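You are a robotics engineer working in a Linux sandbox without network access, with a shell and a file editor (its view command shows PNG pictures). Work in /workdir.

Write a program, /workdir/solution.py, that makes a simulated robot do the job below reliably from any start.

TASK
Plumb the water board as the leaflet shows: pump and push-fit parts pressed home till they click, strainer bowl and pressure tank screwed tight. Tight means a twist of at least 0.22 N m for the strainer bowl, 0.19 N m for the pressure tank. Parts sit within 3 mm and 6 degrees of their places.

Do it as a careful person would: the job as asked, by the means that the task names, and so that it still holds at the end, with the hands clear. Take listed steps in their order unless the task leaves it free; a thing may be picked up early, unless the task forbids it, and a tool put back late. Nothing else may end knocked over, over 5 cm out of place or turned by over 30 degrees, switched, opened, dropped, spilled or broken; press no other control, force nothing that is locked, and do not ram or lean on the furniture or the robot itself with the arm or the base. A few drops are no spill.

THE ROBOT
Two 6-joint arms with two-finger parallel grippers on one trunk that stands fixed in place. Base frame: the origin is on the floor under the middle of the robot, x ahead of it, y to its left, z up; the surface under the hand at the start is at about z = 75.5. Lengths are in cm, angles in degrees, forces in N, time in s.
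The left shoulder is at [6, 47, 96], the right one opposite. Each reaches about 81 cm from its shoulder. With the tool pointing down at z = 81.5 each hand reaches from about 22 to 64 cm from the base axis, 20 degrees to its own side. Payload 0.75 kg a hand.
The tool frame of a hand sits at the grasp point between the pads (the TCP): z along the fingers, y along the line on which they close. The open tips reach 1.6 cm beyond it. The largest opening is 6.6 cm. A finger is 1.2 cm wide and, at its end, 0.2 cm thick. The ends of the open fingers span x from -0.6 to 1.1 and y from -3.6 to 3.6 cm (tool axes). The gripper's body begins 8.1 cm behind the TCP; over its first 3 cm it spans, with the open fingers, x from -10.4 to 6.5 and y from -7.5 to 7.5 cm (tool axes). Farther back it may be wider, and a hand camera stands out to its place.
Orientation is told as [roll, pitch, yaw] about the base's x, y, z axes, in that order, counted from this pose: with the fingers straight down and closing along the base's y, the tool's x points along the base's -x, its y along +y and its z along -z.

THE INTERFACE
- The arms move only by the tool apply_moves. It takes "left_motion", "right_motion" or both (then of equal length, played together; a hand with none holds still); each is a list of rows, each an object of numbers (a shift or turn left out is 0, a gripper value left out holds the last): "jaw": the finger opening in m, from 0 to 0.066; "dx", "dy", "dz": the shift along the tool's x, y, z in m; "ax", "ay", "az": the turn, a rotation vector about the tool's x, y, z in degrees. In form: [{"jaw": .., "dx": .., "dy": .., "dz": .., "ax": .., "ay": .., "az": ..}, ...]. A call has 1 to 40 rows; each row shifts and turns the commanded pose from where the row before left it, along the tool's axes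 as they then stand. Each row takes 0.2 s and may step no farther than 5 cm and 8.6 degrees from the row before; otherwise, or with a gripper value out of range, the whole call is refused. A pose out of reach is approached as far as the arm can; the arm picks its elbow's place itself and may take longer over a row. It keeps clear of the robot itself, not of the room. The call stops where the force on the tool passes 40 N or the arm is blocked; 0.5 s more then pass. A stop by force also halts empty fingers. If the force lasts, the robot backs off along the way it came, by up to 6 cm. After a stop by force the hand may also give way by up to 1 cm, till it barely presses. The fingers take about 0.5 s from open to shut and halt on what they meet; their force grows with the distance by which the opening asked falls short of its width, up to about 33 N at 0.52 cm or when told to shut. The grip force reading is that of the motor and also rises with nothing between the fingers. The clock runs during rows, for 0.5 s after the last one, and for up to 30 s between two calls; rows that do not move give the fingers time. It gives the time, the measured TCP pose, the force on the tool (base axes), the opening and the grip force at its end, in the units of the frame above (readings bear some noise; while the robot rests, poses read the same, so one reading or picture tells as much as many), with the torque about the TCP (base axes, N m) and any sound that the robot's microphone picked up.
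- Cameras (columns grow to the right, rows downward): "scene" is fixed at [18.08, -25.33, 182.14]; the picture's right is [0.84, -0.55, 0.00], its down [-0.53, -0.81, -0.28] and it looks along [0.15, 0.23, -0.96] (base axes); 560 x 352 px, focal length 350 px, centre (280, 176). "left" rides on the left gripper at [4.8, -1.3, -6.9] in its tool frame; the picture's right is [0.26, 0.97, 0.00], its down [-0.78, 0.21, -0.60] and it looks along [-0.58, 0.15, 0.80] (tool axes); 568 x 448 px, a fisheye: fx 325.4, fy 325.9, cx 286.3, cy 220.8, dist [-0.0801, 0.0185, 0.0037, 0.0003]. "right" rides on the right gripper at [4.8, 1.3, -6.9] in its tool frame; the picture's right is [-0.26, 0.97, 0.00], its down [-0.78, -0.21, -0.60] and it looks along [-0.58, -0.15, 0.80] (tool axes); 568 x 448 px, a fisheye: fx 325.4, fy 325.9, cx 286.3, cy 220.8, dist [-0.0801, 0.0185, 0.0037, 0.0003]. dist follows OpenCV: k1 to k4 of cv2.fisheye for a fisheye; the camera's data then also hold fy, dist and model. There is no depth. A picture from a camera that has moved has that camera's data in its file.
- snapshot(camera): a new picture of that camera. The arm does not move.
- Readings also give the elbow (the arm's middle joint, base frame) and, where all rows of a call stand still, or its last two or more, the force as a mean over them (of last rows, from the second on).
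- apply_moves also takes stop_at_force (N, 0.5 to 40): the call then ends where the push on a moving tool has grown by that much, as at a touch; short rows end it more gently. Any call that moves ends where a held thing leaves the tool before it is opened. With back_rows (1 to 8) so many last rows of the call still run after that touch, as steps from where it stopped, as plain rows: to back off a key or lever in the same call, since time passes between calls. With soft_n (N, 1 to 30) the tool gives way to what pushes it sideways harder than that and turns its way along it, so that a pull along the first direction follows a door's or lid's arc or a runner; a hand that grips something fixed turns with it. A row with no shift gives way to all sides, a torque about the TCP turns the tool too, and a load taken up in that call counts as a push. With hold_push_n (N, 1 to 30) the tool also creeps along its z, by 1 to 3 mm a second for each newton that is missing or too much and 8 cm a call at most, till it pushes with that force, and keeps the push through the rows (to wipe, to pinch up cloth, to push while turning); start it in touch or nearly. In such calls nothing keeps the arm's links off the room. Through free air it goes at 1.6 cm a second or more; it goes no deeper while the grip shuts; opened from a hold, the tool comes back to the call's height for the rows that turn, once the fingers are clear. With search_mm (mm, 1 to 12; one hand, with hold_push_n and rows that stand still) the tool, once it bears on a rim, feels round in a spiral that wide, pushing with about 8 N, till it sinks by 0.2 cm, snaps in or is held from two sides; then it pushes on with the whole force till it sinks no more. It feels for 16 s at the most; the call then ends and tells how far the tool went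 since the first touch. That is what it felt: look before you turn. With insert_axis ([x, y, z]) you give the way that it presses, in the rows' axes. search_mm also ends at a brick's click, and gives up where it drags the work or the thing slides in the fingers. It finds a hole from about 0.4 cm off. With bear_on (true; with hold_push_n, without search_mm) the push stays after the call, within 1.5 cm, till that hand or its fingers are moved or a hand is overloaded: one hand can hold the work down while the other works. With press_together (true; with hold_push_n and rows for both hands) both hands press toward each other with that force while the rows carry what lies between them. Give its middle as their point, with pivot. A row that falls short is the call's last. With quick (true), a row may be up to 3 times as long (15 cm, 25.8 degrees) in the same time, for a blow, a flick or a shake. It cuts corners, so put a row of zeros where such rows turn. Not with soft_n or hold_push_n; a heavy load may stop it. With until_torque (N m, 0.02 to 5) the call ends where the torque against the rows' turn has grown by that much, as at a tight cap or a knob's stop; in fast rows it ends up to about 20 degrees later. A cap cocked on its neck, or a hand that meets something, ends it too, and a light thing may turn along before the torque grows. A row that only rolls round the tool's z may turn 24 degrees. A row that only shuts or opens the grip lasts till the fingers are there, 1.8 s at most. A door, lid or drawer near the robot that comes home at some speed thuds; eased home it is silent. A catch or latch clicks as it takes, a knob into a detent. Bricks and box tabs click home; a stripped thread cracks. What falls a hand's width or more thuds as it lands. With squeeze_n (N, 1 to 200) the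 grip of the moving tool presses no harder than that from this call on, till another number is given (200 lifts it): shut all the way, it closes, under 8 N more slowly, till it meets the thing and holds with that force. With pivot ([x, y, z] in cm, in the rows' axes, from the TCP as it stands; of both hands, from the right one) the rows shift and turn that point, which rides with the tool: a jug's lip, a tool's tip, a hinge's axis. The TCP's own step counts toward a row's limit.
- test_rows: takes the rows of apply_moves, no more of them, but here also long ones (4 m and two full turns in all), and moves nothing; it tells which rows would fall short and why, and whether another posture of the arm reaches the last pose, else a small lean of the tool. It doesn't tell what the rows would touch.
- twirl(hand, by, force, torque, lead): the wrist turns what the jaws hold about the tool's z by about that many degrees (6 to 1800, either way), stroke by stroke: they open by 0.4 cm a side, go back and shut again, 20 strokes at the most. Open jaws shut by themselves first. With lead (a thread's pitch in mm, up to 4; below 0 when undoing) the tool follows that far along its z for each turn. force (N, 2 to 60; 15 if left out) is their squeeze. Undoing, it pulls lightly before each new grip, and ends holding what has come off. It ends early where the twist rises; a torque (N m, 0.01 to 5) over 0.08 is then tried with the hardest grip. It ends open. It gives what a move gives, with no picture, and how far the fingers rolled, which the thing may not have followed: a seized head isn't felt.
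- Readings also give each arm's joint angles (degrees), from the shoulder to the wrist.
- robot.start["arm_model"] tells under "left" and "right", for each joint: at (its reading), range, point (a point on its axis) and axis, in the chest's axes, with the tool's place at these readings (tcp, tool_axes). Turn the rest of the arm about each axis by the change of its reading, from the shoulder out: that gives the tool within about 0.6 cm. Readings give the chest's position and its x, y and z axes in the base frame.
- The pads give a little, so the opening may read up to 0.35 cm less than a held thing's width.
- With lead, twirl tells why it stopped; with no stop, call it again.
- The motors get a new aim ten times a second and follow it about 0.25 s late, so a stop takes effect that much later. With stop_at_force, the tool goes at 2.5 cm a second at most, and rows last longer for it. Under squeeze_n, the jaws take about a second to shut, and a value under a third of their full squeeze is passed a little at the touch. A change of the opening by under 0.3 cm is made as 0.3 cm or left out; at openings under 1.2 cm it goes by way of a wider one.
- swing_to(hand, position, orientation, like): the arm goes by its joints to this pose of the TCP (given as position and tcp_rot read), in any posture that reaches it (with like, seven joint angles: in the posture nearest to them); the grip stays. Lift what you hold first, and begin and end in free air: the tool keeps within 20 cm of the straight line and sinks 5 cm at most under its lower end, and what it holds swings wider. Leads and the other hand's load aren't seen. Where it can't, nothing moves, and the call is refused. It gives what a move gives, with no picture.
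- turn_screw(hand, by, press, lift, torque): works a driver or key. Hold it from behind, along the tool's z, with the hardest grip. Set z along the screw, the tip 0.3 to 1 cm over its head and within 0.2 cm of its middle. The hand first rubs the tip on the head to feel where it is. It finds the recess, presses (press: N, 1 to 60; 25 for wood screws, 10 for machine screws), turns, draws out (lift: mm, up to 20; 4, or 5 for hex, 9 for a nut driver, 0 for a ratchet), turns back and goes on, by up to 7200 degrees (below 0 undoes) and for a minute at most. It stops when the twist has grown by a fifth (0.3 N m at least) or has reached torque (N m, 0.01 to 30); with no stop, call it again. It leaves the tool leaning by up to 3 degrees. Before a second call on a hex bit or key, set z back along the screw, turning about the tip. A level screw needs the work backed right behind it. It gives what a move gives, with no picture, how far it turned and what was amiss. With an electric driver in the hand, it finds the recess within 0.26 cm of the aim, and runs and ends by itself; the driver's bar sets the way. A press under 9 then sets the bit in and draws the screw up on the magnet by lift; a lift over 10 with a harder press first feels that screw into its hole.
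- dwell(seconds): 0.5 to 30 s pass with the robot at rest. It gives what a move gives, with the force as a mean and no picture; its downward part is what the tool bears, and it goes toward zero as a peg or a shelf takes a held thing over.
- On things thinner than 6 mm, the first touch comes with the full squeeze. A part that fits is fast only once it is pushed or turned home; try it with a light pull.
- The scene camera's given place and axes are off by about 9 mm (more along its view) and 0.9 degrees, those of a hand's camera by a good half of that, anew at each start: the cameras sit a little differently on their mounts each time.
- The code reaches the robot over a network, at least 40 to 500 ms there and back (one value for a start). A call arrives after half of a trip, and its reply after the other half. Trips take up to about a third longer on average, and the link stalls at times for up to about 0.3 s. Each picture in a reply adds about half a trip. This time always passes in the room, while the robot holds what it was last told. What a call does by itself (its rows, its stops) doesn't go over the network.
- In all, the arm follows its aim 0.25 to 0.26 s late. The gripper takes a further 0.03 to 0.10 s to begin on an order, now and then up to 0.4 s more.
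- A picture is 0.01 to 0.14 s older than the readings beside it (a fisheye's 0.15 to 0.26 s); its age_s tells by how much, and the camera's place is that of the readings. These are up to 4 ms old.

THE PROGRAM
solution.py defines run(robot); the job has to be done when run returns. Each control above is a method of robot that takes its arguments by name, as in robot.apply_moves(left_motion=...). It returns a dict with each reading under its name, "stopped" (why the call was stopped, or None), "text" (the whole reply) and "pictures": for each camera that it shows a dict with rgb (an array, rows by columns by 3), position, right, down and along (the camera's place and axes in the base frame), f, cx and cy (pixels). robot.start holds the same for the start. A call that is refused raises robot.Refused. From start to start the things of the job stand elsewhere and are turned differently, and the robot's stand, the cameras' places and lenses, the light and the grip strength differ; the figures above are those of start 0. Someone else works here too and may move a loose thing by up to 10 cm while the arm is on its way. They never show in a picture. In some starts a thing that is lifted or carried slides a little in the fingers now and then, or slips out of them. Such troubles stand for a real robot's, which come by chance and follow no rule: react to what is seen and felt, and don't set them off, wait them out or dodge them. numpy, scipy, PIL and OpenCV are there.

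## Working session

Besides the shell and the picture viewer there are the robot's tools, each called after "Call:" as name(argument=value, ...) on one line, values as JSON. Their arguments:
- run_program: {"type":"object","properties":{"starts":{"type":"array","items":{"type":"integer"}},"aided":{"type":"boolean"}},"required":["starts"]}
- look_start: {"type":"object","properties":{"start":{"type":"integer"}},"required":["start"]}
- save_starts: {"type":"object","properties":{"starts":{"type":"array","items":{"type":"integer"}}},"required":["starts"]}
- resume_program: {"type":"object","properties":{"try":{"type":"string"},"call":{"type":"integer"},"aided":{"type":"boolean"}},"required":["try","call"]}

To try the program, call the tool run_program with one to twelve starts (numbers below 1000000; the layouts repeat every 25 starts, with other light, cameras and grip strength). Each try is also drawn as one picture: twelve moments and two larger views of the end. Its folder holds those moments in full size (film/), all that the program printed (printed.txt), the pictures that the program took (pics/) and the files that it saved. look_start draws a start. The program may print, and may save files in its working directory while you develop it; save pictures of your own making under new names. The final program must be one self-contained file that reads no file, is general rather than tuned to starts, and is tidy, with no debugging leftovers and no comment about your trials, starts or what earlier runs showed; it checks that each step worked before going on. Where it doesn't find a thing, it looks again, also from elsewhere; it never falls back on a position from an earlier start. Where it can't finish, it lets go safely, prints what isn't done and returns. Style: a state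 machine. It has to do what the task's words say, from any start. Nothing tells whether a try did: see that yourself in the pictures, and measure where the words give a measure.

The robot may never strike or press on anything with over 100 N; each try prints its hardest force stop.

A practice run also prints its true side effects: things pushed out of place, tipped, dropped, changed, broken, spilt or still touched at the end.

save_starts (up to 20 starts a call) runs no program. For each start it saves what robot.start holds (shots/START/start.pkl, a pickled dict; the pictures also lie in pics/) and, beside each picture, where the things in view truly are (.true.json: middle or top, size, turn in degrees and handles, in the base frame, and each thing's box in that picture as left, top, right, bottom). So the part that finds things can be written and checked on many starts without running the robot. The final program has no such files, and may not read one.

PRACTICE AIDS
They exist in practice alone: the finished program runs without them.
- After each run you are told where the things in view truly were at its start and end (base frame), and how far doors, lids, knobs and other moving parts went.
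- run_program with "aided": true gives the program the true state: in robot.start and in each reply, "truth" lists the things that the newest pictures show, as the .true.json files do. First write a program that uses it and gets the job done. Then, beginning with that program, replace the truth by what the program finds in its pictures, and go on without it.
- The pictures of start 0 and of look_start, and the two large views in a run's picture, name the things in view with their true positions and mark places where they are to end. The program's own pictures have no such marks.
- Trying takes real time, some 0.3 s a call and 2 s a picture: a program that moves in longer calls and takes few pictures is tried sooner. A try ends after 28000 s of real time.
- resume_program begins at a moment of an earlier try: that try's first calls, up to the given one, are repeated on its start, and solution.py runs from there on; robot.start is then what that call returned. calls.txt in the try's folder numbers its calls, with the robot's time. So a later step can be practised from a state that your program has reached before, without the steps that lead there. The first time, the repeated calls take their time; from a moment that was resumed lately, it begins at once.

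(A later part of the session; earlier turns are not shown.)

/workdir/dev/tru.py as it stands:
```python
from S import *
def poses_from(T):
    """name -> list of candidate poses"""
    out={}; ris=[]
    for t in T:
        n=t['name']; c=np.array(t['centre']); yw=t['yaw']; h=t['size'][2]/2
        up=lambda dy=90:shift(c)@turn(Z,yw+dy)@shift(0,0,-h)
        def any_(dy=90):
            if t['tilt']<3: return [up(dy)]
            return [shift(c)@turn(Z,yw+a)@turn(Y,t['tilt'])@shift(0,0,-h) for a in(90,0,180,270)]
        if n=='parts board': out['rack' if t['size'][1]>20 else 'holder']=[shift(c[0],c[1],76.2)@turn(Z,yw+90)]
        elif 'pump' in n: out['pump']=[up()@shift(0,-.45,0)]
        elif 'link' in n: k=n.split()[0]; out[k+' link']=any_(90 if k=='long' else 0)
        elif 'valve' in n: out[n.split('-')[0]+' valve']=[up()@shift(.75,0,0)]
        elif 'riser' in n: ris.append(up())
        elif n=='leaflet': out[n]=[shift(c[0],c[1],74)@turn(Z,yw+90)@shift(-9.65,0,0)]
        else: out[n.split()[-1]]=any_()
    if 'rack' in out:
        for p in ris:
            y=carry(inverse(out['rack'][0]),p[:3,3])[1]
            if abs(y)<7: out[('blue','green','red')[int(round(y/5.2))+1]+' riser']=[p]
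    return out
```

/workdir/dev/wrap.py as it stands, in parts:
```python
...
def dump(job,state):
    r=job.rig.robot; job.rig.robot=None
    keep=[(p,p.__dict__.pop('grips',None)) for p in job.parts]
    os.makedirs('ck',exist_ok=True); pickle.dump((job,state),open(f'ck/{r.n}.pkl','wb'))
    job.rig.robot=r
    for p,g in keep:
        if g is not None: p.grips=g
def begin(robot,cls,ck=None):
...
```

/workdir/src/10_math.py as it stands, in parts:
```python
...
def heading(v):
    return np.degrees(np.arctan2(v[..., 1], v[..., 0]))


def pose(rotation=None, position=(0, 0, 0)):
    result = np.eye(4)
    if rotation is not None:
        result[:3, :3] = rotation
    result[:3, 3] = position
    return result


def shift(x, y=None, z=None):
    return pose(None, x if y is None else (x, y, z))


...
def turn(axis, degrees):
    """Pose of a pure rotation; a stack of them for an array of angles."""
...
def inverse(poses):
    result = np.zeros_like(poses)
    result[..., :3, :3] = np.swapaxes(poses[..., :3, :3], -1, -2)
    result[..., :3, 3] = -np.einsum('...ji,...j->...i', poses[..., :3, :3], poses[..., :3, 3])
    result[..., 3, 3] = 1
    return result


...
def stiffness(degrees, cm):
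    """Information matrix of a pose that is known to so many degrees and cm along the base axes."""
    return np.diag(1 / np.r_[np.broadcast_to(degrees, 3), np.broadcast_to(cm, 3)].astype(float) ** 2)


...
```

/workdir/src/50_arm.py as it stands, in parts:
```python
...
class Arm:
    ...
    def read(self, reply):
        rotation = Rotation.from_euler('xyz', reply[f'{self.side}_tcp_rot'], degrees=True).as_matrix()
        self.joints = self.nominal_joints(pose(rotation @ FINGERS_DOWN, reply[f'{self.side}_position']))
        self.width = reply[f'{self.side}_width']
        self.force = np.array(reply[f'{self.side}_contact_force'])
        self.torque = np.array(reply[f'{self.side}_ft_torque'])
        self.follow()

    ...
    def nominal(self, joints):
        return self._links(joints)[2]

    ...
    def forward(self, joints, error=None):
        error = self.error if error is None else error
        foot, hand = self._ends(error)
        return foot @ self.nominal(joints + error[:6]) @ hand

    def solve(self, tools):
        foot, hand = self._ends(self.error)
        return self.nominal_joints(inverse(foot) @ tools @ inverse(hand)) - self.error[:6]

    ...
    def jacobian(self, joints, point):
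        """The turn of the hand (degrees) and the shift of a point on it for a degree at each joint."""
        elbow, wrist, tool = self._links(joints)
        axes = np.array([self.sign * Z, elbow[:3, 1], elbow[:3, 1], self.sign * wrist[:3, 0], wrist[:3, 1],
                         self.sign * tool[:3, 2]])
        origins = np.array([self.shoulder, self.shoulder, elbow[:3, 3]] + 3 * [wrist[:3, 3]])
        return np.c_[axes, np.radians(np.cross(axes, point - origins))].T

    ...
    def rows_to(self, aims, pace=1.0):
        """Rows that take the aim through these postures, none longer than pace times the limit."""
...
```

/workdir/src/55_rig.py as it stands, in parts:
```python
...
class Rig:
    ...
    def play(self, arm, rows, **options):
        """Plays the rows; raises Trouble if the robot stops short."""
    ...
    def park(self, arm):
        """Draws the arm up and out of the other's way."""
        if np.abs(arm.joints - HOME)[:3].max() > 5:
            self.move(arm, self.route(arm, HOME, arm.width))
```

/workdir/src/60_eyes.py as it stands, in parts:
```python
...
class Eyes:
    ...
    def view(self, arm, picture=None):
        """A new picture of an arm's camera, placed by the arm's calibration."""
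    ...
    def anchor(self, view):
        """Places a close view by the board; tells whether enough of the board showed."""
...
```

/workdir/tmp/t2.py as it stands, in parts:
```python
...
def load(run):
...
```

```bash
cd /workdir; cat src/70_job.py dev/wrap.py dev/exp1.py dev/S.py dev/build.py solution.py
```

```text
# ---------------------------------------------------------------- the job

# Where each camera looks in the survey: x, y to its own side, tilt, heading and roll.
SURVEY = [(44, 2, 10, 0, 0), (31, 14, 0, 0, -30), (44, 22, 30, 45, 70), (29, 33, 0, 0, 0), (29, 52, 0, 0, 30),
          (49, 42, 0, 0, 0), (66, 33, 15, 0, 0), (64, 12, 30, -25, -45), (57, -2, 32, 5, 10)]


class Lost(Trouble):
    """The part isn't where it was believed to be."""


class Job:
    """The state machine. Each state is a method that returns the next one."""

    def __init__(self, robot):
        self.rig = Rig(robot)
        self.eyes = Eyes(self.rig)
        self.board = self.eyes.board
        self.planner = Planner(self.rig, self.board)
        self.parts = make_parts()
        self.part = self.arm = self.seat = None

    # -- finding everything

    def look_round(self):
        views = []
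        for arm in (self.rig.right, self.rig.left):
            views.append(self.eyes.view(arm))
            for x, y, tilt, swing, roll in SURVEY:
                target = np.array([x, -arm.sign * y, RACK_TOP])
                look = (turn(Z, heading(target - arm.shoulder) + arm.sign * swing) @ turn(Y, -tilt)
                        @ pose(FINGERS_DOWN) @ turn(Z, arm.sign * roll))
                self.rig.travel(arm, arm.solve(shift(target) @ look @ shift(-arm.mount[:3, 3] - 30 * SIGHT)), OPEN)
                views.append(self.eyes.view(arm))
            self.rig.park(arm)
        return views

    def survey(self):
        self.rig.bodies = [Body('unseen', Shape([box((22, 95), (-75, 75), (TABLE, 88.5), WOOD)]), np.eye(4))]
        views = self.look_round()
        self.rig.bodies = known = []
        self.eyes.orient(views)
        known += [self.board, Body('wall', wall_shape(), self.board.pose)]
        rack, holder = Body('rack', rack_shape()), Body('holder', holder_shape())
        survey = Survey(views, known)
        for stand, x, y, z in ((rack, 0, 32, RACK_TOP), (holder, 11, -34, RACK_TOP),
                               (Body('leaflet', leaflet_shape()), 24, 0, TABLE)):
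            survey.find_stand(stand, shift(*(self.board.position[:2] + (x, y)), z))
            known.append(stand)
        for part in self.parts:
            if any(survey.check(part, home, stiffness((2, 2, 10), 0.3))[0] > part.faint for home in homes(part, rack, holder)):
                known.append(part)
        for sure in (0.25, 0):
            survey = Survey(views, known)
            for part in sorted(self.parts, key=lambda part: -part.shape.reach):
                if part not in known and survey.find_part(part) > part.faint + sure:
                    known.append(part)
        for part in self.parts:
            if part not in known:
                part.pose = None
                known.append(part)
        return self.choose

    def choose(self):
        self.part = next((part for part in self.parts if not part.fitted), None)
        return self.part and self.pick

    # -- getting hold of a part

    def take(self, arm, index):
        """Closes the hand on the part with one of its grips, looking twice on the way."""
        part, rig, giver = self.part, self.rig, self.rig.other(arm)
        grip, width, opening = part.grips.poses[index], part.grips.widths[index], part.grips.openings[index]
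        rig.travel(arm, arm.solve(part.pose @ grip @ shift(0, 0, -APPROACH)), opening)
        for back, reach in ((3, 1.4), (0, 0.5)):
            view = self.eyes.view(arm)
            if giver.load:
                options = translations(grid(*3 * [steps(reach / 2, reach / 6)])) @ part.pose
                share = self.eyes.spot(part, [view], options, tied(part, shift(part.middle), 2, reach / 3))
                giver.grip = inverse(part.pose) @ giver.tool
            else:
                share = self.eyes.spot_standing(part, view, reach)
            if share < part.faint:
                raise Lost(f'the {part.name} is not in its place')
            rig.line(arm, part.pose @ grip @ shift(0, 0, -back), 0.12 if back else 0.08)
        rig.settle(arm, part.pose @ grip, axis=arm.tool[:3, 2], within=0.08)
        miss = carry(inverse(part.pose @ grip) @ arm.tool, PAD) - PAD
        rig.grip(arm, 0, part.squeeze)
        trace('gripped', miss=miss, width=arm.width, wanted=width)
        if not width - 0.7 < arm.width < width + 0.4:
            raise Lost(f'the fingers missed the {part.name}')
        giver.load, arm.load, arm.grip, arm.span = None, part, grip @ shift(miss * (1, 0, 1)), width
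        self.arm = arm

    def let_go(self, arm):
        """Opens the fingers a little and draws the hand back."""
        arm.load = None
        self.rig.grip(arm, min(max(arm.span, arm.width) + 0.9, OPEN))
        self.rig.line(arm, arm.tool @ shift(0, 0, -APPROACH / 2), 0.12)

    def pick(self):
        if self.part.pose is None:
            raise Lost(f'the {self.part.name} has not been seen')
        arm, index = self.planner.pick_for(self.part)
        self.take(arm, index)
        self.rig.line(arm, shift(0, 0, HOVER + 1) @ arm.tool, 0.08)
        return self.inspect

    def inspect(self):
        """Looks how the part lies in the hand, and decides which hand is to fix it."""
        arm = self.arm
        view = self.eyes.view(arm)
        self.eyes.spot_held(arm, [view], arm.tool, 0.6)
        self.seat = self.planner.seat_for(arm)
        return self.hand_over if self.seat is None else self.align

    def hand_over(self):
        giver, taker, part = self.arm, self.rig.other(self.arm), self.part
        seats = {arm: self.planner.seat_costs(arm, part) for arm in self.rig.arms}
        cost, index, place = min((self.planner.passing(giver, part, giver.grip, giver.span, seats, relay)
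                                  for relay in (False, True)), key=lambda option: option[0])
        if index is None:
            raise Trouble(f'the {part.name} cannot be handed over')
        self.rig.travel(giver, giver.solve(place @ giver.grip))
        self.eyes.spot_held(giver, [self.eyes.view(giver)], giver.tool, 0.6)
        self.take(taker, index)
        self.let_go(giver)
        self.rig.line(giver, giver.tool @ shift(0, 0, -APPROACH / 2))
        return self.inspect

    # -- fixing it

    def height(self):
        """How far the part is above its seat."""
        return self.part.position[2] - self.seat[2, 3]

    def over(self, height):
        """The tool's pose with the part so far above its seat."""
        return shift(0, 0, height) @ self.seat @ self.arm.grip

    def measure(self, reach, both=True):
        """Finds the held part's pose against the board."""
        arm, other = self.arm, self.rig.other(self.arm)
        views = [self.eyes.view(arm)] + ([self.eyes.view(other)] if both else [])
        anchored = [self.eyes.anchor(view) for view in views]
        hand = views[0].pose @ inverse(arm.mount)
        arm.grip = arm.grip @ inverse(arm.bias)
        share = self.eyes.spot_held(arm, [view for view, good in zip(views, anchored) if good or view is views[0]], hand, reach)
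        arm.bias = inverse(hand) @ arm.tool
        arm.grip = arm.grip @ arm.bias
        arm.follow()
        return share

    def align(self):
        arm, other, part, rig = self.arm, self.rig.other(self.arm), self.part, self.rig
        rig.travel(arm, arm.solve(self.over(part.depth + HOVER)))
        mouth = self.seat[:3, 3] + (part.depth + 0.5) * Z
        own = unit(mouth - carry(self.over(part.depth + 1), arm.mount[:3, 3]))
        rig.travel(other, self.planner.viewpoint(
            other, mouth, (14, 18, 23, 29, 36),
            lambda sights: norm(sights) / 6 + 5 * (unit(sights) @ own) ** 2 + 6 * unit(sights)[:, 2] ** 2, [part]), OPEN)
        arm.bias = np.eye(4)
        for height, reach in ((1.2, 0.8), (0.5, 0.3)):
            self.measure(reach)
            rig.line(arm, self.over(part.depth + height), 0.08)
            rig.settle(arm, self.over(part.depth + height), carry(inverse(arm.grip), (0, 0, 0)))
        return self.enter
"""dev wrapper: logging, pictures, checkpoints"""
import S
from S import *
from tru import poses_from
class Rec:
    def __init__(s,robot,n=0):
        s._r=robot; s.start=robot.start; s.Refused=robot.Refused; s.n=n; s.last=robot.start; s.truth=None; s.f=open('moves.txt','w')
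    def __getattr__(s,name):
        def f(**kw):
            r=getattr(s._r,name)(**kw); s.n+=1
            if name!='snapshot': s.last=r
            if r.get('truth'): s.truth=r['truth']
            if name!='snapshot':
                h='left' if 'left_motion' in kw else 'right'
                s.f.write(f"{s.n} {h} {len(kw.get(h+'_motion',[]))} t{r['time']} {r[h+'_position']} F{r[h+'_contact_force']} T{r[h+'_ft_torque']} w{r[h+'_width']} g{r[h+'_gripper_force']} {r['stopped']} "+str({k:v for k,v in r.items() if not k.startswith(('left_','right_','chest')) and k not in('text','time','pictures','stopped','truth')})+'\n'); s.f.flush()
            return r
        return f
LOG=[None]; JOB=[None]; NP=[0]
def fmt(v):
    if isinstance(v,(float,np.floating)): return f'{v:.2f}'
    if isinstance(v,np.ndarray): return '['+' '.join(f'{x:.2f}' for x in v.ravel())+']'
    return str(v)
def trace(*words,**k):
    job=JOB[0]; fit=k.pop('fit',None)
    if fit is not None:
        sh,c=fit.support(); k=dict(share=sh,n=int(c),**k); NP[0]+=1; k['pic']=NP[0]
        vs=list(dict.fromkeys(o.view for o in fit.outlines))
        if vs: os.makedirs('fits',exist_ok=True); cv2.imwrite(f'fits/{NP[0]:03d}.jpg',tile([draw(v,fit.outlines,1.5,text=f'{NP[0]} {v.arm.side} {words[0]} {fit.support(view=v)[0]:.2f}') for v in vs],len(vs))[...,::-1].copy())
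    LOG[0].write(f'{job.rig.robot.n:4d} '+' '.join(map(fmt,words))+' '+' '.join(f'{a}={fmt(b)}' for a,b in k.items())+'\n'); LOG[0].flush()
S.trace=trace
def dump(job,state):
    r=job.rig.robot; job.rig.robot=None
    keep=[(p,p.__dict__.pop('grips',None)) for p in job.parts]
    os.makedirs('ck',exist_ok=True); pickle.dump((job,state),open(f'ck/{r.n}.pkl','wb'))
    job.rig.robot=r
    for p,g in keep:
        if g is not None: p.grips=g
def begin(robot,cls,ck=None):
    LOG[0]=open('log.txt','w')
    if ck is None: job=cls(Rec(robot)); state='survey'
    else:
        run,n=ck; job,state=pickle.load(open(f'/workdir/runs/{run}/ck/{n}.pkl','rb')); job.__class__=cls; job.rig.robot=Rec(robot,n)
        for p,q in zip(job.parts,make_parts()):
            for a,v in q.__dict__.items():
                if a not in('pose','fitted','attempts'): setattr(p,a,v)
        job.board.shape=board_shape()
    JOB[0]=job
    return job,state
def enter(job,state):
    dump(job,state.__name__); trace('==',state.__name__,job.part and job.part.name,t=float(job.rig.robot.last['time']),cpu=time.process_time())
def truth_of(job,name):
    return [(t['centre'],t['tilt'],t['yaw']) for t in job.rig.robot.truth or [] if name in t['name']]
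from wrap import *
import wrap as W
import traceback
class J(Job):
    def enter(self):
        arm,part,rig=self.arm,self.part,self.rig; tip=carry(inverse(arm.grip),(0,0,0))
        def heard(): return [v for k,v in rig.robot.last.items() if 'sound' in k or 'hear' in k or 'micro' in k] or 'click' in rig.robot.last['text']
        def show(tag):
            trace(tag,h=self.height(),xy=part.position[:2]-self.seat[:2,3],tilt=offset(self.seat,part.pose)[:3],F=arm.force,w=arm.width,s=heard())
        show('start')
        h=self.height()
        while h>0:
            h=max(h-.3,0); rig.nudge(arm,self.over(max(h,self.height()-.4)),tip,Z); show('step')
            if self.height()>h+.5: break
        try:
          if part.name=='pump':
            rig.bear(arm,self.over(max(self.height()-.2,0)),6,tip); show('F6')
            for n in (20,30):
                r=rig.robot.apply_moves(right_motion=[{}]*20,hold_push_n=n); arm.read(r); show(f'hold{n}'); print(r['text'])
            arm.aim=arm.joints+arm.lag(arm.joints,0)
          elif part.joint=='push':
            for F in (4,8,12,16,20,24,28,31,34):
                rig.bear(arm,self.over(max(self.height()-.2,0)),F,tip); show(f'F{F}')
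                if heard(): print(rig.robot.last['text']); break
            rig.bear(arm,arm.tool,0,tip); show('relaxed')
        except Trouble as e: trace(str(e)[:80])
        self.let_go(arm)
        v=self.eyes.view(arm); self.eyes.anchor(v); self.eyes.spot(part,[v],part.pose[None],stiffness(3,.3)); show('final'); trace(truth_of(self,part.name.split()[0]))
        part.fitted=True
        return self.choose
def run(robot):
    job,state=begin(robot,J,('013_start0',68)); state=getattr(job,state)
    for p in job.parts: p.fitted=p.name in('bowl','tank','stop','short link','long link','blue riser','blue valve','red riser','red valve')
    while state:
        W.enter(job,state); state=state()
import os; os.environ['OPENBLAS_NUM_THREADS']='1'
import glob as _g
for _f in sorted(_g.glob('/workdir/src/*.py')): exec(compile(open(_f).read(),_f,'exec'))
import pickle,json,time,sys
from geo import save,tile,start,truth,calls
np.set_printoptions(precision=2,suppress=True,linewidth=200)
def draw(view,outlines,s=1,crop=None,flip=True,text=None):
    im=cv2.resize(view.rgb,None,fx=s,fy=s,interpolation=cv2.INTER_CUBIC)
    for o in outlines:
        if o.view is not view: continue
        f=getattr(o,'found',np.ones(len(o)))
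        for p,k in zip(view.project(o.points()),f):
            cv2.circle(im,tuple(int(v) for v in ((p+.5)*s-.5)*16),16 if s>1.5 else 8,(0,255,0) if k>.5 else (255,0,255),-1,cv2.LINE_AA,4)
    if crop is not None:
        c,r=crop; c=np.clip(c,r,view.size-r); im=im[int((c[1]-r)*s):int((c[1]+r)*s),int((c[0]-r)*s):int((c[0]+r)*s)]
    if flip and view.dist is not None: im=im[::-1,::-1].copy()
    if text is not None: cv2.putText(im,str(text),(4,18),0,.55,(255,255,0),2)
    return im
def render(view,bodies,step=1):
    u,v=np.meshgrid(np.arange(0,view.size[0],step),np.arange(0,view.size[1],step))
    d,c,t,i=cast(bodies+view.hand,view.position,view.rays(np.stack([u,v],-1).reshape(-1,2).astype(float)))
    return c.reshape(u.shape+(3,)).astype(np.uint8)
import glob,sys,os
def text(): return '\n\n'.join(open(f).read().rstrip('\n')+'\n' for f in sorted(glob.glob('/workdir/src/*.py')))
if __name__=='__main__': open(sys.argv[1] if len(sys.argv)>1 else '/workdir/solution.py','w').write(text())
import sys; sys.path.insert(0,'/workdir/dev')
from exp import run
```

View /workdir/start0/pics/000_scene.png

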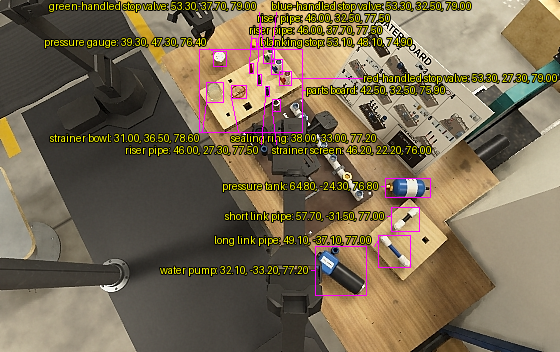

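```bash
cd /workdir; cat dev/exp.py; cat tmp/h1.py; cat tmp/h2.py; ls runs runs/015_start0; head -c 1500 runs/015_start0/printed.txt
```

```text
from wrap import *
def run(robot):
    rig=Rig(robot); D=[]
    def go(a,aims,pace,tag):
        rig.play(a,a.rows_to(aims,pace)); D.append((a.side,tag,a.aim.copy(),a.joints.copy(),np.r_[a.torque,np.degrees(a.force)/100]@a.jacobian(a.joints,a.nominal(a.joints)[:3,3])))
    rig.park(rig.right)
    for a in rig.arms:
        for k,(x,y,tilt) in enumerate(((46,22,0),(56,-2,35))):
            t=np.array([x,-a.sign*y,92.]); q=a.solve(shift(t)@turn(Z,heading(t-a.shoulder))@turn(Y,-tilt)@pose(FINGERS_DOWN))
            go(a,[q+(0,-6,0,0,0,0),q],1,'go')
            step=np.array([.05,.25,.12,.05,.08,.05])
            for n,sg in ((8,1),(12,-1),(12,1)):
                for i in range(n): go(a,[a.aim+sg*step],1,f'loop{k}')
            for sg in (-1,1,-1,1):
                go(a,[a.aim+sg*step*10],.06,f'jump{k}'); go(a,[a.aim+sg*step],.06,f'after{k}')
        rig.park(a)
    pickle.dump(D,open('D.pkl','wb'))
import sys; sys.path.insert(0,'dev')
from S import *
W,H=330,230; im=np.full((H*8,W*6,3),255,np.uint8); r=0
for s in (0,3):
    D=pickle.load(open(f'runs/015_start{s}/D.pkl','rb'))
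    for side in('left','right'):
        for k in '01':
            d=[x for x in D if x[0]==side and x[1][-1]==k]; A,Q,T=(np.array([x[i] for x in d]) for i in(2,3,4))
            for j in range(6):
                sc=(260,55,110,260,170,260)[j]*.9; p=np.c_[(A[:,j]-A[:,j].mean())*sc+W*(j+.5),-(Q[:,j]-Q[:,j].mean())*sc+H*(r+.5)].astype(int)
                cv2.polylines(im,[p[:32]],False,(0,0,0)); 
                for i,x in enumerate(p): cv2.circle(im,tuple(map(int,x)),2,(0,0,255) if i<32 else (255,0,0),-1)
            e=A-Q; C=[np.polyfit(T[:,j],e[:,j],1)[0] for j in range(6)]
            print(s,side,k,'half band',(e[28:32].mean(0)-e[17:20].mean(0))/2,'jump',(e[[34,38]].mean(0)-e[[32,36]].mean(0))/2,'mid',(e[28:32].mean(0)+e[17:20].mean(0))/2,'C',np.array(C))
            r+=1
save('tmp/a.png',im[:H*4])
import sys; sys.path.insert(0,'dev')
from S import *
for s,side in ((0,'left'),(3,'right')):
    D=pickle.load(open(f'runs/015_start{s}/D.pkl','rb'))
    d=[x for x in D if x[0]==side][:41]; A,Q,T=(np.array([x[i] for x in d]) for i in(2,3,4))
    for j in (1,2,4):
        print(s,side,'j',j); print(' q  ',' '.join(f'{x:5.2f}' for x in Q[:,j]-Q[0,j])); print(' e  ',' '.join(f'{x:5.2f}' for x in A[:,j]-Q[:,j])); print(' tau',' '.join(f'{x:5.1f}' if j<4 else f'{x:5.2f}' for x in T[:,j]))
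runs:
002_start1
004_start0
005_start0
006_start0
006_start11
006_start24
006_start4
007_start0
007_start9
008_start0
009_start0
010_start0
011_start0
011_start1
011_start10
011_start11
011_start2
011_start3
011_start4
011_start5
011_start6
011_start7
011_start8
011_start9
012_start0
013_start0
014_start0
015_start0
015_start3

runs/015_start0:
D.pkl
calls.txt
film
film.png
pics
printed.txt
solution.py
```

```bash
cd /workdir; python3 tmp/h2.py; python3 tmp/h1.py; cat runs/014_start0/moves.txt | head -50 | cut -c1-200
```

```text
0 left j 1
 q    0.00  0.50  0.69  1.32  1.41  1.64  1.83  1.98  2.15  2.24  2.26  2.30  2.29  2.24  2.24  2.21  2.22  2.22  2.19  2.03  1.88  1.73  1.73  1.69  1.70  1.60  1.62  1.70  1.67  1.68  1.79  1.85  2.33  1.95  1.77  1.95  2.13  2.07  1.85  1.90  2.16
 e    0.30  0.05  0.11 -0.27 -0.11 -0.09 -0.03  0.07  0.15 -0.19 -0.46 -0.75 -0.99 -1.19 -1.44 -1.66 -1.92 -2.17 -2.39 -2.48 -2.58 -2.18 -1.93 -1.64 -1.40 -1.05 -0.82 -0.65 -0.37 -0.13  0.01  0.20 -0.03 -2.15 -2.22  0.10  0.17 -2.27 -2.30  0.16  0.14
 tau   0.1   0.4  -1.3   1.3  -1.4  -1.0  -0.9  -1.4  -1.1   0.6   0.5   1.6   2.2   1.4   2.3   2.4   1.3   1.7   2.9   2.5   2.5   1.0   0.3   0.3  -1.0   0.2  -0.6   0.4  -1.4  -1.4  -1.4  -1.9  -0.5   0.6   1.3  -2.0  -1.6   2.7   2.7  -1.1  -1.3
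0 left j 2
 q    0.00 -0.23 -0.18 -0.18 -0.25 -0.30 -0.12  0.15  0.24  0.32  0.28  0.07  0.00 -0.11 -0.39 -0.72 -0.80 -0.90 -0.89 -0.92 -1.08 -1.03 -1.04 -0.98 -0.96 -0.49 -0.48 -0.36 -0.28 -0.17 -0.06  0.15  0.24 -0.66 -0.81 -0.05  0.20 -0.62 -0.75  0.14  0.20
 e   -1.03 -0.68 -0.61 -0.49 -0.30 -0.13 -0.20 -0.34 -0.31 -0.52 -0.59 -0.51 -0.56 -0.57 -0.41 -0.19 -0.23 -0.25 -0.38 -0.48 -0.44 -0.36 -0.23 -0.17 -0.08 -0.43 -0.32 -0.32 -0.28 -0.27 -0.25 -0.34 -0.31 -0.61 -0.58 -0.15 -0.27 -0.66 -0.65 -0.33 -0.27
 tau   2.6   2.2   0.4   4.3  -0.9   0.3   0.2  -0.8  -0.4   2.9   2.3   3.6   3.3   1.7   2.6   2.8   0.3  -0.1   1.9   0.9   1.2  -1.9  -2.1  -1.7  -3.3  -0.3  -1.0   0.8  -1.6  -1.8  -0.1  -1.8   1.3  -2.5  -1.6  -1.6  -0.7   1.4   1.3  -0.4  -0.9
0 left j 4
 q    0.00  0.04 -0.01  0.07  0.15  0.27  0.18  0.37  0.32  0.44  0.46  0.63  0.60  0.47  0.44  0.42  0.48  0.08  0.00 -0.02 -0.01 -0.40 -0.38 -0.21 -0.14 -0.12 -0.05  0.25  0.21  0.19  0.27  0.30  0.63 -0.19 -0.26  0.50  0.57  0.15  0.10  0.37  0.34
 e   -0.07 -0.02  0.10  0.11  0.11  0.07  0.23  0.12  0.26  0.05 -0.04 -0.29 -0.35 -0.29 -0.35 -0.40 -0.55 -0.23 -0.23 -0.29 -0.38  0.09  0.16  0.06  0.08  0.13  0.14 -0.08  0.05  0.14  0.14  0.19 -0.06 -0.04 -0.05 -0.01 -0.00 -0.38 -0.41  0.13  0.23
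 tau  2.20  1.45  1.08  2.45  0.14  0.46  0.34  0.01  0.05  1.75  1.28  1.85  1.58  0.82  0.92  0.88 -0.27 -0.64  0.09 -0.26 -0.14 -1.78 -1.95 -1.67 -2.09 -0.56 -0.78  0.23 -0.33 -0.66  0.34 -0.38  0.99 -1.98 -1.63 -0.22  0.30 -0.14 -0.21  0.10 -0.05
3 right j 1
 q    0.00  0.28  0.64  0.73  1.33  1.40  1.66  1.99  2.37  2.33  2.31  2.38  2.37  2.35  2.34  2.35  2.32  2.27  2.05  2.00  1.73  1.66  1.62  1.61  1.66  1.63  1.60  1.56  1.65  1.64  1.81  1.94  2.34  1.91  1.77  1.75  1.99  2.01  1.84  1.92  1.99
 e    0.44  0.41  0.30  0.46  0.11  0.29  0.28  0.20  0.07 -0.14 -0.37 -0.69 -0.93 -1.16 -1.40 -1.66 -1.88 -2.08 -2.11 -2.31 -2.29 -1.97 -1.68 -1.42 -1.22 -0.94 -0.66 -0.37 -0.21  0.05  0.12  0.25  0.10 -1.97 -2.08  0.44  0.45 -2.07 -2.15  0.27  0.45
 tau   1.5   1.2   1.2  -0.5   0.9  -1.0  -0.8  -0.2  -0.5  -0.0   1.5   1.8   1.4   0.3   1.0   2.7   3.3   2.2   2.9   2.9   3.3   0.8   0.6   0.0  -1.1   0.5  -0.2  -1.8  -0.6  -1.2  -1.5  -1.8  -0.3   2.5   3.2  -2.4  -2.1   3.0   2.8  -1.5  -1.8
3 right j 2
 q    0.00  0.03 -0.07  0.00 -0.15 -0.21 -0.14 -0.10 -0.14 -0.13 -0.08 -0.29 -0.31 -0.33 -0.32 -0.40 -0.85 -0.93 -0.93 -1.44 -1.53 -1.53 -1.49 -1.47 -1.28 -1.07 -0.79 -0.44 -0.49 -0.44 -0.44 -0.40 -0.30 -0.74 -0.89 -0.31 -0.07 -1.10 -1.22 -0.39  0.14
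 e   -1.46 -1.37 -1.15 -1.11 -0.83 -0.65 -0.60 -0.52 -0.36 -0.50 -0.66 -0.57 -0.67 -0.78 -0.91 -0.94 -0.61 -0.65 -0.78 -0.38 -0.41 -0.29 -0.22 -0.11 -0.18 -0.28 -0.44 -0.67 -0.49 -0.42 -0.31 -0.22 -0.21 -0.96 -0.94 -0.31 -0.43 -0.61 -0.60 -0.23 -0.65
 tau   5.1   4.6   4.0   1.2   3.8   0.6   0.0   1.8   1.1   1.8   4.4   4.2   2.2  -1.4  -0.9   2.5   3.0   0.9   1.4   2.1   2.1  -2.5  -1.7  -2.5  -4.1   0.2  -0.6  -3.6   0.4  -1.1  -1.3  -0.9   1.1   0.5   1.7  -2.0  -1.4   2.1   1.2  -0.8  -1.4
3 right j 4
 q    0.00 -0.01  0.14  0.17  0.42  0.51  0.68  0.80  0.97  1.29  1.07  1.22  1.14  0.78  0.68  0.75  0.83  0.87  0.77  0.84  0.71  0.37  0.27  0.26  0.33  0.64  0.49  0.28  0.65  0.60  0.72  0.76  1.15  0.43  0.42  0.97  0.88  0.99  0.79  0.97  0.96
 e    0.23  0.31  0.25  0.30  0.12  0.12  0.03 -0.02 -0.10 -0.51 -0.36 -0.59 -0.59 -0.32 -0.30 -0.45 -0.61 -0.72 -0.71 -0.85 -0.80 -0.39 -0.20 -0.12 -0.10 -0.33 -0.11  0.19 -0.10  0.02 -0.02  0.03 -0.29 -0.36 -0.44 -0.18 -0.02 -0.92 -0.80 -0.18 -0.10
 tau  2.88  2.72  2.28  1.17  2.25  1.01  0.52  1.28  0.91  1.49  2.40  2.17  1.19 -1.03 -0.89  0.71  0.56 -0.30 -0.13  0.13  0.05 -2.07 -1.78 -2.17 -2.42 -0.31 -0.55 -1.66  0.38 -0.27 -0.40  0.02  0.77 -0.54 -0.08 -0.34 -0.10  0.26 -0.18 -0.08 -0.12
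0 left 0 half band [0.13 1.25 0.07 0.08 0.2  0.18] jump [0.08 1.17 0.2  0.03 0.13 0.08] mid [-0.1  -1.24 -0.36  0.03 -0.1   0.01] C [-0.19 -0.51 -0.04 -0.41 -0.04 -2.32]
0 left 1 half band [ 0.12  1.35 -0.76  0.02  0.42  0.11] jump [ 0.07  1.25 -0.24  0.09  0.16  0.04] mid [-0.14 -1.36 -0.7   0.02 -0.15 -0.06] C [-0.13  0.05 -0.05 -0.36  0.03 -1.67]
0 right 0 half band [ 0.1   1.23 -0.02  0.05  0.32  0.19] jump [0.05 1.17 0.18 0.03 0.27 0.1 ] mid [-0.27 -1.56  0.65 -0.66 -0.57 -0.07] C [-0.23 -0.5  -0.03 -0.28  0.04 -3.8 ]
0 right 1 half band [ 0.1   1.3  -0.34  0.07  0.2   0.13] jump [ 0.07  1.2  -0.22  0.17  0.24  0.07] mid [-0.21 -3.28  3.17 -0.41 -2.18 -0.18] C [-0.08 -0.06 -0.05 -0.18  0.01 -1.43]
3 left 0 half band [ 0.08  1.18  0.1   0.09  0.32 -0.02] jump [0.11 1.11 0.26 0.01 0.18 0.12] mid [ 0.05 -0.95 -0.37 -0.01 -0.22  0.17] C [-0.12 -0.46 -0.05 -0.23 -0.07 -2.29]
3 left 1 half band [ 0.1   1.25 -0.49  0.1   0.38  0.13] jump [ 0.07  1.36 -0.49  0.1   0.41  0.09] mid [-0.01 -1.12 -0.95 -0.19 -0.12  0.17] C [-0.13 -0.05  0.   -0.51 -0.01 -2.54]
3 right 0 half band [0.19 1.18 0.12 0.05 0.36 0.19] jump [0.11 1.19 0.26 0.03 0.23 0.09] mid [-0.37 -1.05 -0.41 -0.42 -0.42 -0.08] C [-0.1  -0.46 -0.07 -0.1   0.03 -1.07]
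3 right 1 half band [ 0.12  1.3  -0.14  0.    0.19  0.19] jump [ 0.14  0.99  0.33 -0.02 -0.15  0.19] mid [-0.34 -1.35 -0.27 -0.25 -0.51 -0.25] C [-0.11 -0.18  0.03 -0.01 -0.06 -1.61]
69 right 3 t113.6 [38.57, -1.95, 80.92] F[-1.7, -2.2, -1.5] T[-0.29, 0.14, 0.03] w4.83 g33.2 None {"right joints allow a turn about the tool's z of": [210.0, -140.0]}
70 right 4 t115.0 [38.33, -2.23, 80.35] F[-13.3, -18.0, -4.4] T[0.3, -0.21, 0.01] w4.83 g32.9 None {"right joints allow a turn about the tool's z of": [200.0, -140.0]}
71 right 4 t116.3 [38.49, -2.1, 80.26] F[-3.4, -5.2, 1.5] T[-0.15, 0.16, -0.04] w4.83 g32.5 None {"right joints allow a turn about the tool's z of": [210.0, -140.0]}
72 right 3 t117.5 [38.62, -2.15, 80.18] F[-5.8, -9.5, 3.7] T[-0.03, 0.05, 0.0] w4.83 g32.6 None {"right joints allow a turn about the tool's z of": [200.0, -140.0]}
73 right 3 t118.7 [38.28, -2.37, 79.27] F[11.2, 12.5, 6.7] T[0.08, 0.54, 0.18] w4.71 g28.9 None {"right joints allow a turn about the tool's z of": [200.0, -140.0]}
74 right 20 t123.2 [38.32, -2.38, 79.21] F[1.2, -0.6, 19.0] T[-0.22, 0.63, 0.17] w4.68 g28.8 None {"right joints allow a turn about the tool's z of": [200.0, -140.0]}
75 right 20 t127.8 [38.39, -2.34, 79.19] F[-6.3, -13.0, 27.1] T[0.07, 0.55, 0.17] w4.68 g28.6 None {"right joints allow a turn about the tool's z of": [200.0, -140.0]}
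76 right 2 t129.0 [38.34, -2.22, 77.86] F[1.6, 2.2, 13.4] T[-0.55, -0.15, -0.06] w5.73 g0.1 None {"right joints allow a turn about the tool's z of": [200.0, -140.0]}
77 right 10 t131.6 [37.83, -2.39, 78.15] F[-2.5, -5.7, -3.3] T[0.34, -0.17, -0.04] w5.82 g0.9 None {"right joints allow a turn about the tool's z of": [200.0, -140.0]}
79 left 13 t135.6 [46.39, 21.55, 83.79] F[-11.1, 7.6, 1.3] T[-0.1, -0.15, 0.0] w3.69 g0.0 None {"left joints allow a turn about the tool's z of": [110.0, -230.0]}
81 left 13 t138.9 [46.01, 21.71, 80.08] F[-10.1, 6.6, 3.6] T[0.14, 0.34, 0.03] w3.69 g0.0 None {"left joints allow a turn about the tool's z of": [120.0, -230.0]}
83 left 13 t142.2 [47.21, 21.82, 78.96] F[2.1, 3.7, 18.9] T[0.09, -0.09, 0.1] w3.84 g4.1 None {"left joints allow a turn about the tool's z of": [110.0, -230.0]}
84 left 7 t144.2 [46.31, 21.55, 77.84] F[4.1, 3.4, 33.2] T[0.47, 0.93, 0.01] w3.66 g31.0 None {"left joints allow a turn about the tool's z of": [120.0, -230.0]}
85 left 3 t145.7 [46.31, 21.43, 77.98] F[3.6, -2.9, 6.2] T[0.02, 0.07, -0.06] w3.6 g28.6 stopped in row 3 (left hand): the force on the tool passed its limit at 42 N (the readings are from after the s
```

```bash
cd /workdir; cp dev/exp.py dev/exp2.py; cat > dev/exp.py <<'E'
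from wrap import *
def run(robot):
    rig=Rig(robot); D=[]; rng=np.random.default_rng(0); R=[None]
    am=robot.apply_moves
    class P:
        def apply_moves(s,**k): R[0]=am(**k); return R[0]
    rig.robot=P()
    def go(a,aims,pace,tag,extra=0):
        rig.play(a,a.rows_to(aims,pace)+[{}]*extra); r=R[0]
        D.append((a.side,tag,a.aim.copy(),a.joints.copy(),np.r_[a.torque,np.degrees(a.force)/100]@a.jacobian(a.joints,a.nominal(a.joints)[:3,3]),np.array(r[a.side+'_joint angles']),np.array(r[a.side+'_position']),np.array(r[a.side+'_tcp_rot'])))
    rig.park(rig.right)
    for a in rig.arms:
        q=HOME+(3,3,0,0,0,0); T=a.nominal(q)
        r=robot.swing_to(hand=a.side,position=[float(x) for x in T[:3,3]],orientation=[float(x) for x in Rotation.from_matrix(T[:3,:3]@FINGERS_DOWN).as_euler('xyz',degrees=True)])
        print(r['text'][:600]); a.read(r); a.aim=q.copy()
        for k,(x,y,tilt) in enumerate(((46,22,0),(33,25,0),(56,-2,35))):
            t=np.array([x,-a.sign*y,92.]); q=a.solve(shift(t)@turn(Z,heading(t-a.shoulder))@turn(Y,-tilt)@pose(FINGERS_DOWN))
            go(a,[q+(0,-6,0,0,0,0),q],1,f'go{k}')
            go(a,[a.aim],1,f'rest{k}',3)
            step=np.array([.08,.35,.2,.08,.12,.08])
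            for n,sg in ((7,1),(12,-1),(12,1)):
                for i in range(n): go(a,[a.aim+sg*step],1,f'loop{k}')
            go(a,[a.aim],1,f'rest{k}',5)
        rig.park(a)
    pickle.dump(D,open('D.pkl','wb'))
E
```

```text
(no output)
```

Call:
run_program(starts=[0])

```text
start 0: the program ran to its end; ended at 192 s after 209 calls; force stops 0; side effects: none; picture: runs/016_start0/film.png
truly, at the start (base frame, cm): sealing ring middle [38.0, 33.0, 77.2], turned -90.0 degrees; strainer screen middle [46.2, 22.2, 76.0], turned -139.0 degrees; water pump middle [32.1, -33.2, 77.2], turned -70.0 degrees; strainer bowl middle [31.0, 36.5, 78.6], turned -90.0 degrees; long link pipe middle [49.1, -37.1, 77.0], turned -83.0 degrees; short link pipe middle [57.7, -31.5, 77.0], turned -83.0 degrees; pressure tank middle [64.8, -24.3, 76.8], turned -35.0 degrees; pressure gauge middle [39.3, 47.3, 76.4], turned -74.0 degrees; blanking stop middle [53.1, 48.1, 74.9], turned 56.0 degrees; riser pipe middle [46.0, 27.3, 77.5], turned -90.0 degrees; riser pipe middle [46.0, 37.7, 77.5], turned -90.0 degrees; riser pipe middle [46.0, 32.5, 77.5], turned -90.0 degrees; blue-handled stop valve middle [53.3, 32.5, 79.0], turned -90.0 degrees; red-handled stop valve middle [53.3, 27.3, 79.0], turned -90.0 degrees; green-handled stop valve middle [53.3, 37.7, 79.0], turned -90.0 degrees; parts board middle [42.5, 32.5, 75.9], turned -90.0 degrees
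truly, at the end (base frame, cm): sealing ring middle [38.0, 33.0, 77.2], turned -90.0 degrees; strainer screen middle [46.2, 22.2, 76.0], turned -139.0 degrees; water pump middle [32.1, -33.2, 77.2], turned -70.0 degrees; strainer bowl middle [31.0, 36.5, 78.6], turned -90.0 degrees; long link pipe middle [49.1, -37.1, 77.0], turned -83.0 degrees; short link pipe middle [57.7, -31.5, 77.0], turned -83.0 degrees; pressure tank middle [64.8, -24.3, 76.8], turned -35.0 degrees; pressure gauge middle [39.3, 47.3, 76.4], turned -74.0 degrees; blanking stop middle [53.1, 48.1, 74.9], turned 56.0 degrees; riser pipe middle [46.0, 27.3, 77.5], turned -90.0 degrees; riser pipe middle [46.0, 37.7, 77.5], turned -90.0 degrees; riser pipe middle [46.0, 32.5, 77.5], turned -90.0 degrees; blue-handled stop valve middle [53.3, 32.5, 79.0], turned -90.0 degrees; red-handled stop valve middle [53.3, 27.3, 79.0], turned -90.0 degrees; green-handled stop valve middle [53.3, 37.7, 79.0], turned -90.0 degrees; parts board middle [42.5, 32.5, 75.9], turned -90.0 degrees
time: 4.3
left_position: [35.46, 40.09, 104.69]
left_tcp_rot: [0.1, -15.1, -13.0]
left_contact_force: [9.4, -2.6, 4.8]
left_ft_torque: [0.1, 0.26, 0.05]
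left_width: 6.6
left_gripper_force: 0.0
left_joint angles: [13.3, -20.3, 0.0, 114.6, -0.2, 70.8, 0.3]
left_elbow: [1.3, 48.12, 126.19]
right_position: [34.96, -42.06, 107.03]
right_tcp_rot: [0.4, -20.5, 9.8]
right_contact_force: [8.9, 1.5, 5.6]
right_ft_torque: [-0.08, 0.36, -0.03]
right_width: 6.6
right_gripper_force: 0.1
right_joint angles: [9.2, -25.6, 0.0, 115.4, 0.7, 69.8, -0.8]
right_elbow: [-1.5, -48.19, 125.61]
chest position: [0.01, 0
time: 98.3
left_position: [35.38, 42.07, 106.99]
left_tcp_rot: [0.1, -19.9, -10.1]
left_contact_force: [8.8, -0.4, 4.0]
left_ft_torque: [-0.09, -0.15, -0.03]
left_width: 6.6
left_gripper_force: 0.0
left_joint angles: [9.5, -24.5, 0.0, 114.5, 0.1, 70.1, -0.6]
left_elbow: [-0.9, 48.21, 125.79]
right_position: [35.1, -40.39, 105.03]
right_tcp_rot: [0.1, -16.6, 13.0]
right_contact_force: [-7.0, -2.1, -6.5]
right_ft_torque: [0.13, -0.29, 0.03]
right_width: 6.6
right_gripper_force: 0.1
right_joint angles: [12.7, -22.2, 0.0, 115.8, 0.2, 69.9, -0.4]
right_elbow: [0.3, -48.29, 126.0]
chest position: [0
```

```bash
cd /workdir; cat > tmp/h3.py <<'E'
import sys; sys.path.insert(0,'dev')
from S import *
D=pickle.load(open('runs/016_start0/D.pkl','rb'))
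for side in ('left','right'):
  for k in '012':
    d=[x for x in D if x[0]==side and x[1][-1]==k]; A,Q,T,J=(np.array([x[i] for x in d]) for i in(2,3,4,5)); J=J[:,[0,1,3,4,5,6]]
    print(side,k,A[0],'IK-J mean',(Q-J).mean(0),'sd',(Q-J).std(0))
    if (side,k) in (('left','0'),('right','2'),('right','1')):
      for j in range(6):
        print(' e',j,' '.join(f'{x:5.2f}' for x in A[:,j]-J[:,j]))
E
python3 tmp/h3.py
```

```text
left 0 [32.01 25.62 80.79 -0.   73.59  0.  ] IK-J mean [ 0.01 -0.11  0.14 -0.02 -0.08  0.05] sd [0.03 0.04 0.06 0.03 0.06 0.04]
 e 0  0.01  0.01  0.09  0.07  0.15  0.23  0.11  0.09  0.07 -0.01 -0.09 -0.07 -0.05 -0.03 -0.11 -0.19 -0.27 -0.25 -0.13 -0.21 -0.29 -0.21 -0.13 -0.05  0.03  0.01 -0.01 -0.03  0.05  0.03  0.01 -0.01  0.07  0.07
 e 1 -0.28 -0.28 -0.13 -0.18 -0.53 -0.38 -0.33 -0.18 -0.23 -0.68 -1.03 -1.38 -1.73 -2.08 -2.33 -2.68 -2.63 -2.78 -2.73 -2.88 -2.83 -2.48 -2.03 -1.68 -1.33 -0.98 -0.63 -0.28 -0.53 -0.58 -0.23 -0.38 -0.13 -0.33
 e 2 -0.51 -0.51 -0.21 -0.11 -0.01  0.19  0.19 -0.11 -0.01 -0.21 -0.41 -0.21 -0.31 -0.21 -0.21 -0.01 -0.21 -0.41 -0.31 -0.21 -0.21 -0.01 -0.11  0.09 -0.11 -0.01  0.19 -0.11  0.09  0.29 -0.11 -0.01 -0.31 -0.31
 e 3  0.10  0.10  0.18  0.26  0.04  0.02  0.10  0.18  0.26  0.18  0.10  0.02 -0.06 -0.04 -0.12  0.10  0.12  0.04 -0.04 -0.12  0.10  0.18  0.26 -0.06  0.02  0.10  0.18  0.26  0.04  0.02  0.10  0.18 -0.04 -0.04
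 e 4 -0.11 -0.21 -0.09  0.13 -0.05 -0.03  0.09  0.21  0.33 -0.09 -0.21 -0.43 -0.55 -0.57 -0.49 -0.61 -0.13 -0.15 -0.17 -0.29 -0.21  0.01  0.13  0.25  0.37 -0.01  0.11  0.23  0.15 -0.13  0.09  0.11  0.23  0.23
 e 5 -0.10 -0.10 -0.02 -0.04  0.14  0.22  0.20  0.18  0.06 -0.02 -0.10 -0.08 -0.06 -0.14 -0.22 -0.20 -0.28 -0.26 -0.14 -0.12 -0.20 -0.12 -0.04  0.14  0.22  0.30 -0.12 -0.24 -0.06 -0.18 -0.20 -0.22 -0.04 -0.04
left 1 [ 39.18   3.94 112.88  -0.    63.18  -0.  ] IK-J mean [ 0.01 -0.1   0.13  0.01 -0.05  0.04] sd [0.04 0.03 0.03 0.05 0.05 0.06]
left 2 [44.43 57.79 29.43 -0.   57.78  0.  ] IK-J mean [ 0.01 -0.19  0.3  -0.   -0.15  0.04] sd [0.03 0.08 0.17 0.04 0.12 0.04]
right 0 [32.01 25.62 80.79 -0.   73.59  0.  ] IK-J mean [ 0.   -0.14  0.16  0.   -0.08  0.04] sd [0.03 0.03 0.05 0.04 0.06 0.04]
right 1 [ 39.18   3.94 112.88  -0.    63.18  -0.  ] IK-J mean [ 0.02 -0.12  0.13 -0.01 -0.07  0.08] sd [0.04 0.04 0.04 0.04 0.05 0.04]
 e 0 -0.12 -0.12 -0.04  0.04  0.12  0.20  0.08  0.06  0.04 -0.04 -0.12 -0.20  0.02 -0.06 -0.14 -0.12 -0.20 -0.18 -0.06  0.06  0.08  0.06  0.04  0.12  0.10  0.08  0.06  0.04  0.12  0.10 -0.02  0.06 -0.16 -0.16
 e 1  0.64  0.44  0.39  0.14  0.19  0.14 -0.01 -0.16 -0.11 -0.46 -0.81 -1.16 -1.51 -1.86 -2.11 -2.26 -2.21 -2.06 -2.01 -1.96 -2.01 -1.66 -1.31 -0.96 -0.61 -0.26  0.09  0.14  0.09  0.14 -0.01  0.04 -0.01 -0.11
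 e 2  0.08 -0.02 -0.02  0.18  0.08  0.08 -0.02  0.18  0.08 -0.12 -0.32 -0.22 -0.32 -0.32 -0.42 -0.32 -0.22 -0.32 -0.42 -0.62 -0.52 -0.22 -0.02  0.18  0.28  0.18 -0.02  0.08  0.08 -0.02  0.18  0.18  0.08 -0.02
 e 3 -0.00 -0.00  0.08 -0.04  0.14  0.02  0.10 -0.02  0.16  0.08  0.10  0.02 -0.06 -0.04 -0.02 -0.10 -0.08 -0.16 -0.24 -0.22 -0.20  0.08  0.16  0.04  0.02  0.10  0.18  0.06 -0.06 -0.08  0.20  0.08 -0.04 -0.14
 e 4 -0.82 -0.82 -0.40 -0.28 -0.16 -0.14  0.08 -0.10  0.02 -0.10 -0.22 -0.34 -0.46 -0.28 -0.20 -0.32 -0.44 -0.46 -0.18 -0.20 -0.32 -0.20 -0.08  0.14 -0.24 -0.22 -0.00  0.02  0.14 -0.04 -0.02 -0.10  0.12  0.02
 e 5 -0.30 -0.30 -0.22 -0.04  0.04  0.12 -0.00  0.08 -0.04 -0.02 -0.10 -0.18  0.04 -0.04 -0.12 -0.20 -0.28 -0.36  0.06  0.08  0.10 -0.12 -0.04  0.04  0.02 -0.00 -0.02  0.06  0.04  0.02 -0.20 -0.02 -0.14 -0.14
right 2 [44.43 57.79 29.43 -0.   57.78  0.  ] IK-J mean [ 0.01 -0.21  0.33 -0.01 -0.17  0.08] sd [0.04 0.08 0.16 0.05 0.1  0.06]
 e 0  0.13  0.03  0.11 -0.01  0.07  0.15  0.13  0.11 -0.01 -0.09 -0.17 -0.15 -0.13 -0.11 -0.19 -0.17 -0.15 -0.03 -0.11 -0.09 -0.07  0.11  0.09  0.07  0.05  0.13  0.01  0.09  0.17  0.15  0.13  0.11  0.19  0.19
 e 1 -0.71 -0.91 -0.66 -0.61 -1.36 -1.31 -1.26 -1.01 -0.96 -1.31 -1.66 -1.91 -2.36 -2.51 -2.66 -3.01 -3.06 -3.51 -3.66 -4.01 -4.46 -3.91 -3.76 -3.11 -2.96 -2.51 -2.16 -1.81 -1.56 -1.21 -0.86 -0.61 -0.46 -0.46
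 e 2  0.23  0.33 -1.07 -0.27  0.63  0.93  0.23 -0.07  0.03  0.03  0.23 -0.87 -0.87  0.23  1.23  1.43  2.73  2.63  2.93  2.63  2.93  2.73  1.13  0.33  0.43 -0.27 -0.27 -0.47 -0.57  0.13 -0.27 -0.57 -0.97 -1.37
 e 3  0.10  0.10  0.18  0.26  0.34  0.02  0.10  0.18  0.26  0.08 -0.00 -0.08  0.04 -0.04  0.08  0.10  0.12 -0.16 -0.14 -0.22 -0.20 -0.02  0.06  0.14  0.22 -0.00  0.18  0.06  0.04  0.02  0.10  0.18 -0.04 -0.04
 e 4 -0.82 -0.82  0.20 -0.08 -0.56 -0.84 -0.22 -0.10 -0.18 -0.30 -0.42  0.16  0.24 -0.38 -1.20 -1.22 -2.04 -1.66 -1.88 -1.70 -1.72 -1.90 -0.78 -0.56 -0.54 -0.02 -0.40 -0.28 -0.06 -0.44 -0.12 -0.10  0.22  0.42
 e 5  0.00  0.00 -0.02 -0.04 -0.06  0.12  0.10  0.08  0.06 -0.12 -0.10 -0.08 -0.16 -0.04 -0.12 -0.10 -0.08  0.04 -0.04  0.08  0.10  0.18  0.16  0.14  0.02  0.10  0.08  0.16  0.24  0.12  0.10  0.18  0.26  0.26
```

```bash
cd /workdir; cat > dev/exp.py <<'E'
from wrap import *
import wrap as W
class J(Job): pass
def run(robot):
    job,state=begin(robot,J,('013_start0',40)); rig=job.rig; eyes=job.eyes; D=[]; a=rig.left
    W.trace=S.trace=lambda *a,**k:None
    q=HOME+(3,3,0,0,0,0); T=a.nominal(q)
    r=robot.swing_to(hand=a.side,position=[float(x) for x in T[:3,3]],orientation=[float(x) for x in Rotation.from_matrix(T[:3,:3]@FINGERS_DOWN).as_euler('xyz',degrees=True)])
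    a.read(r); a.aim=q.copy()
    def go(aims,pace,tag):
        rig.play(a,a.rows_to(aims,pace)); r=rig.robot.last; q0=a.joints.copy()
        v=eyes.view(a); read=v.pose.copy(); eyes.anchor(v)
        f=Fit([v],[job.board],{v:stiffness(2,1)},rig.bodies,spreads=(2,1.3))
        D.append((a.aim.copy(),q0,a.joints.copy(),np.array(r[a.side+'_joint angles']),a.solve(v.pose@inverse(a.mount)),read,v.pose.copy(),a.forward(a.aim)@a.mount,a.mount))
    t=np.array([44,10,88.]); q=a.solve(shift(t)@turn(Z,heading(t-a.shoulder))@turn(Y,-15)@pose(FINGERS_DOWN))
    go([q+(0,-10,0,0,0,0),q+(0,-4,0,0,0,0)],1,'go'); go([q],.1,'go')
    step=np.array([.08,.3,.15,.08,.12,.08])
    for n,sg in ((10,1),(12,-1),(6,1)):
        for i in range(n): go([a.aim+sg*step*(1,sg*(1 if sg>0 else 0),1,1,1,1)],1,'loop')
    pickle.dump(D,open('D.pkl','wb'))
E
```

```text
(no output)
```

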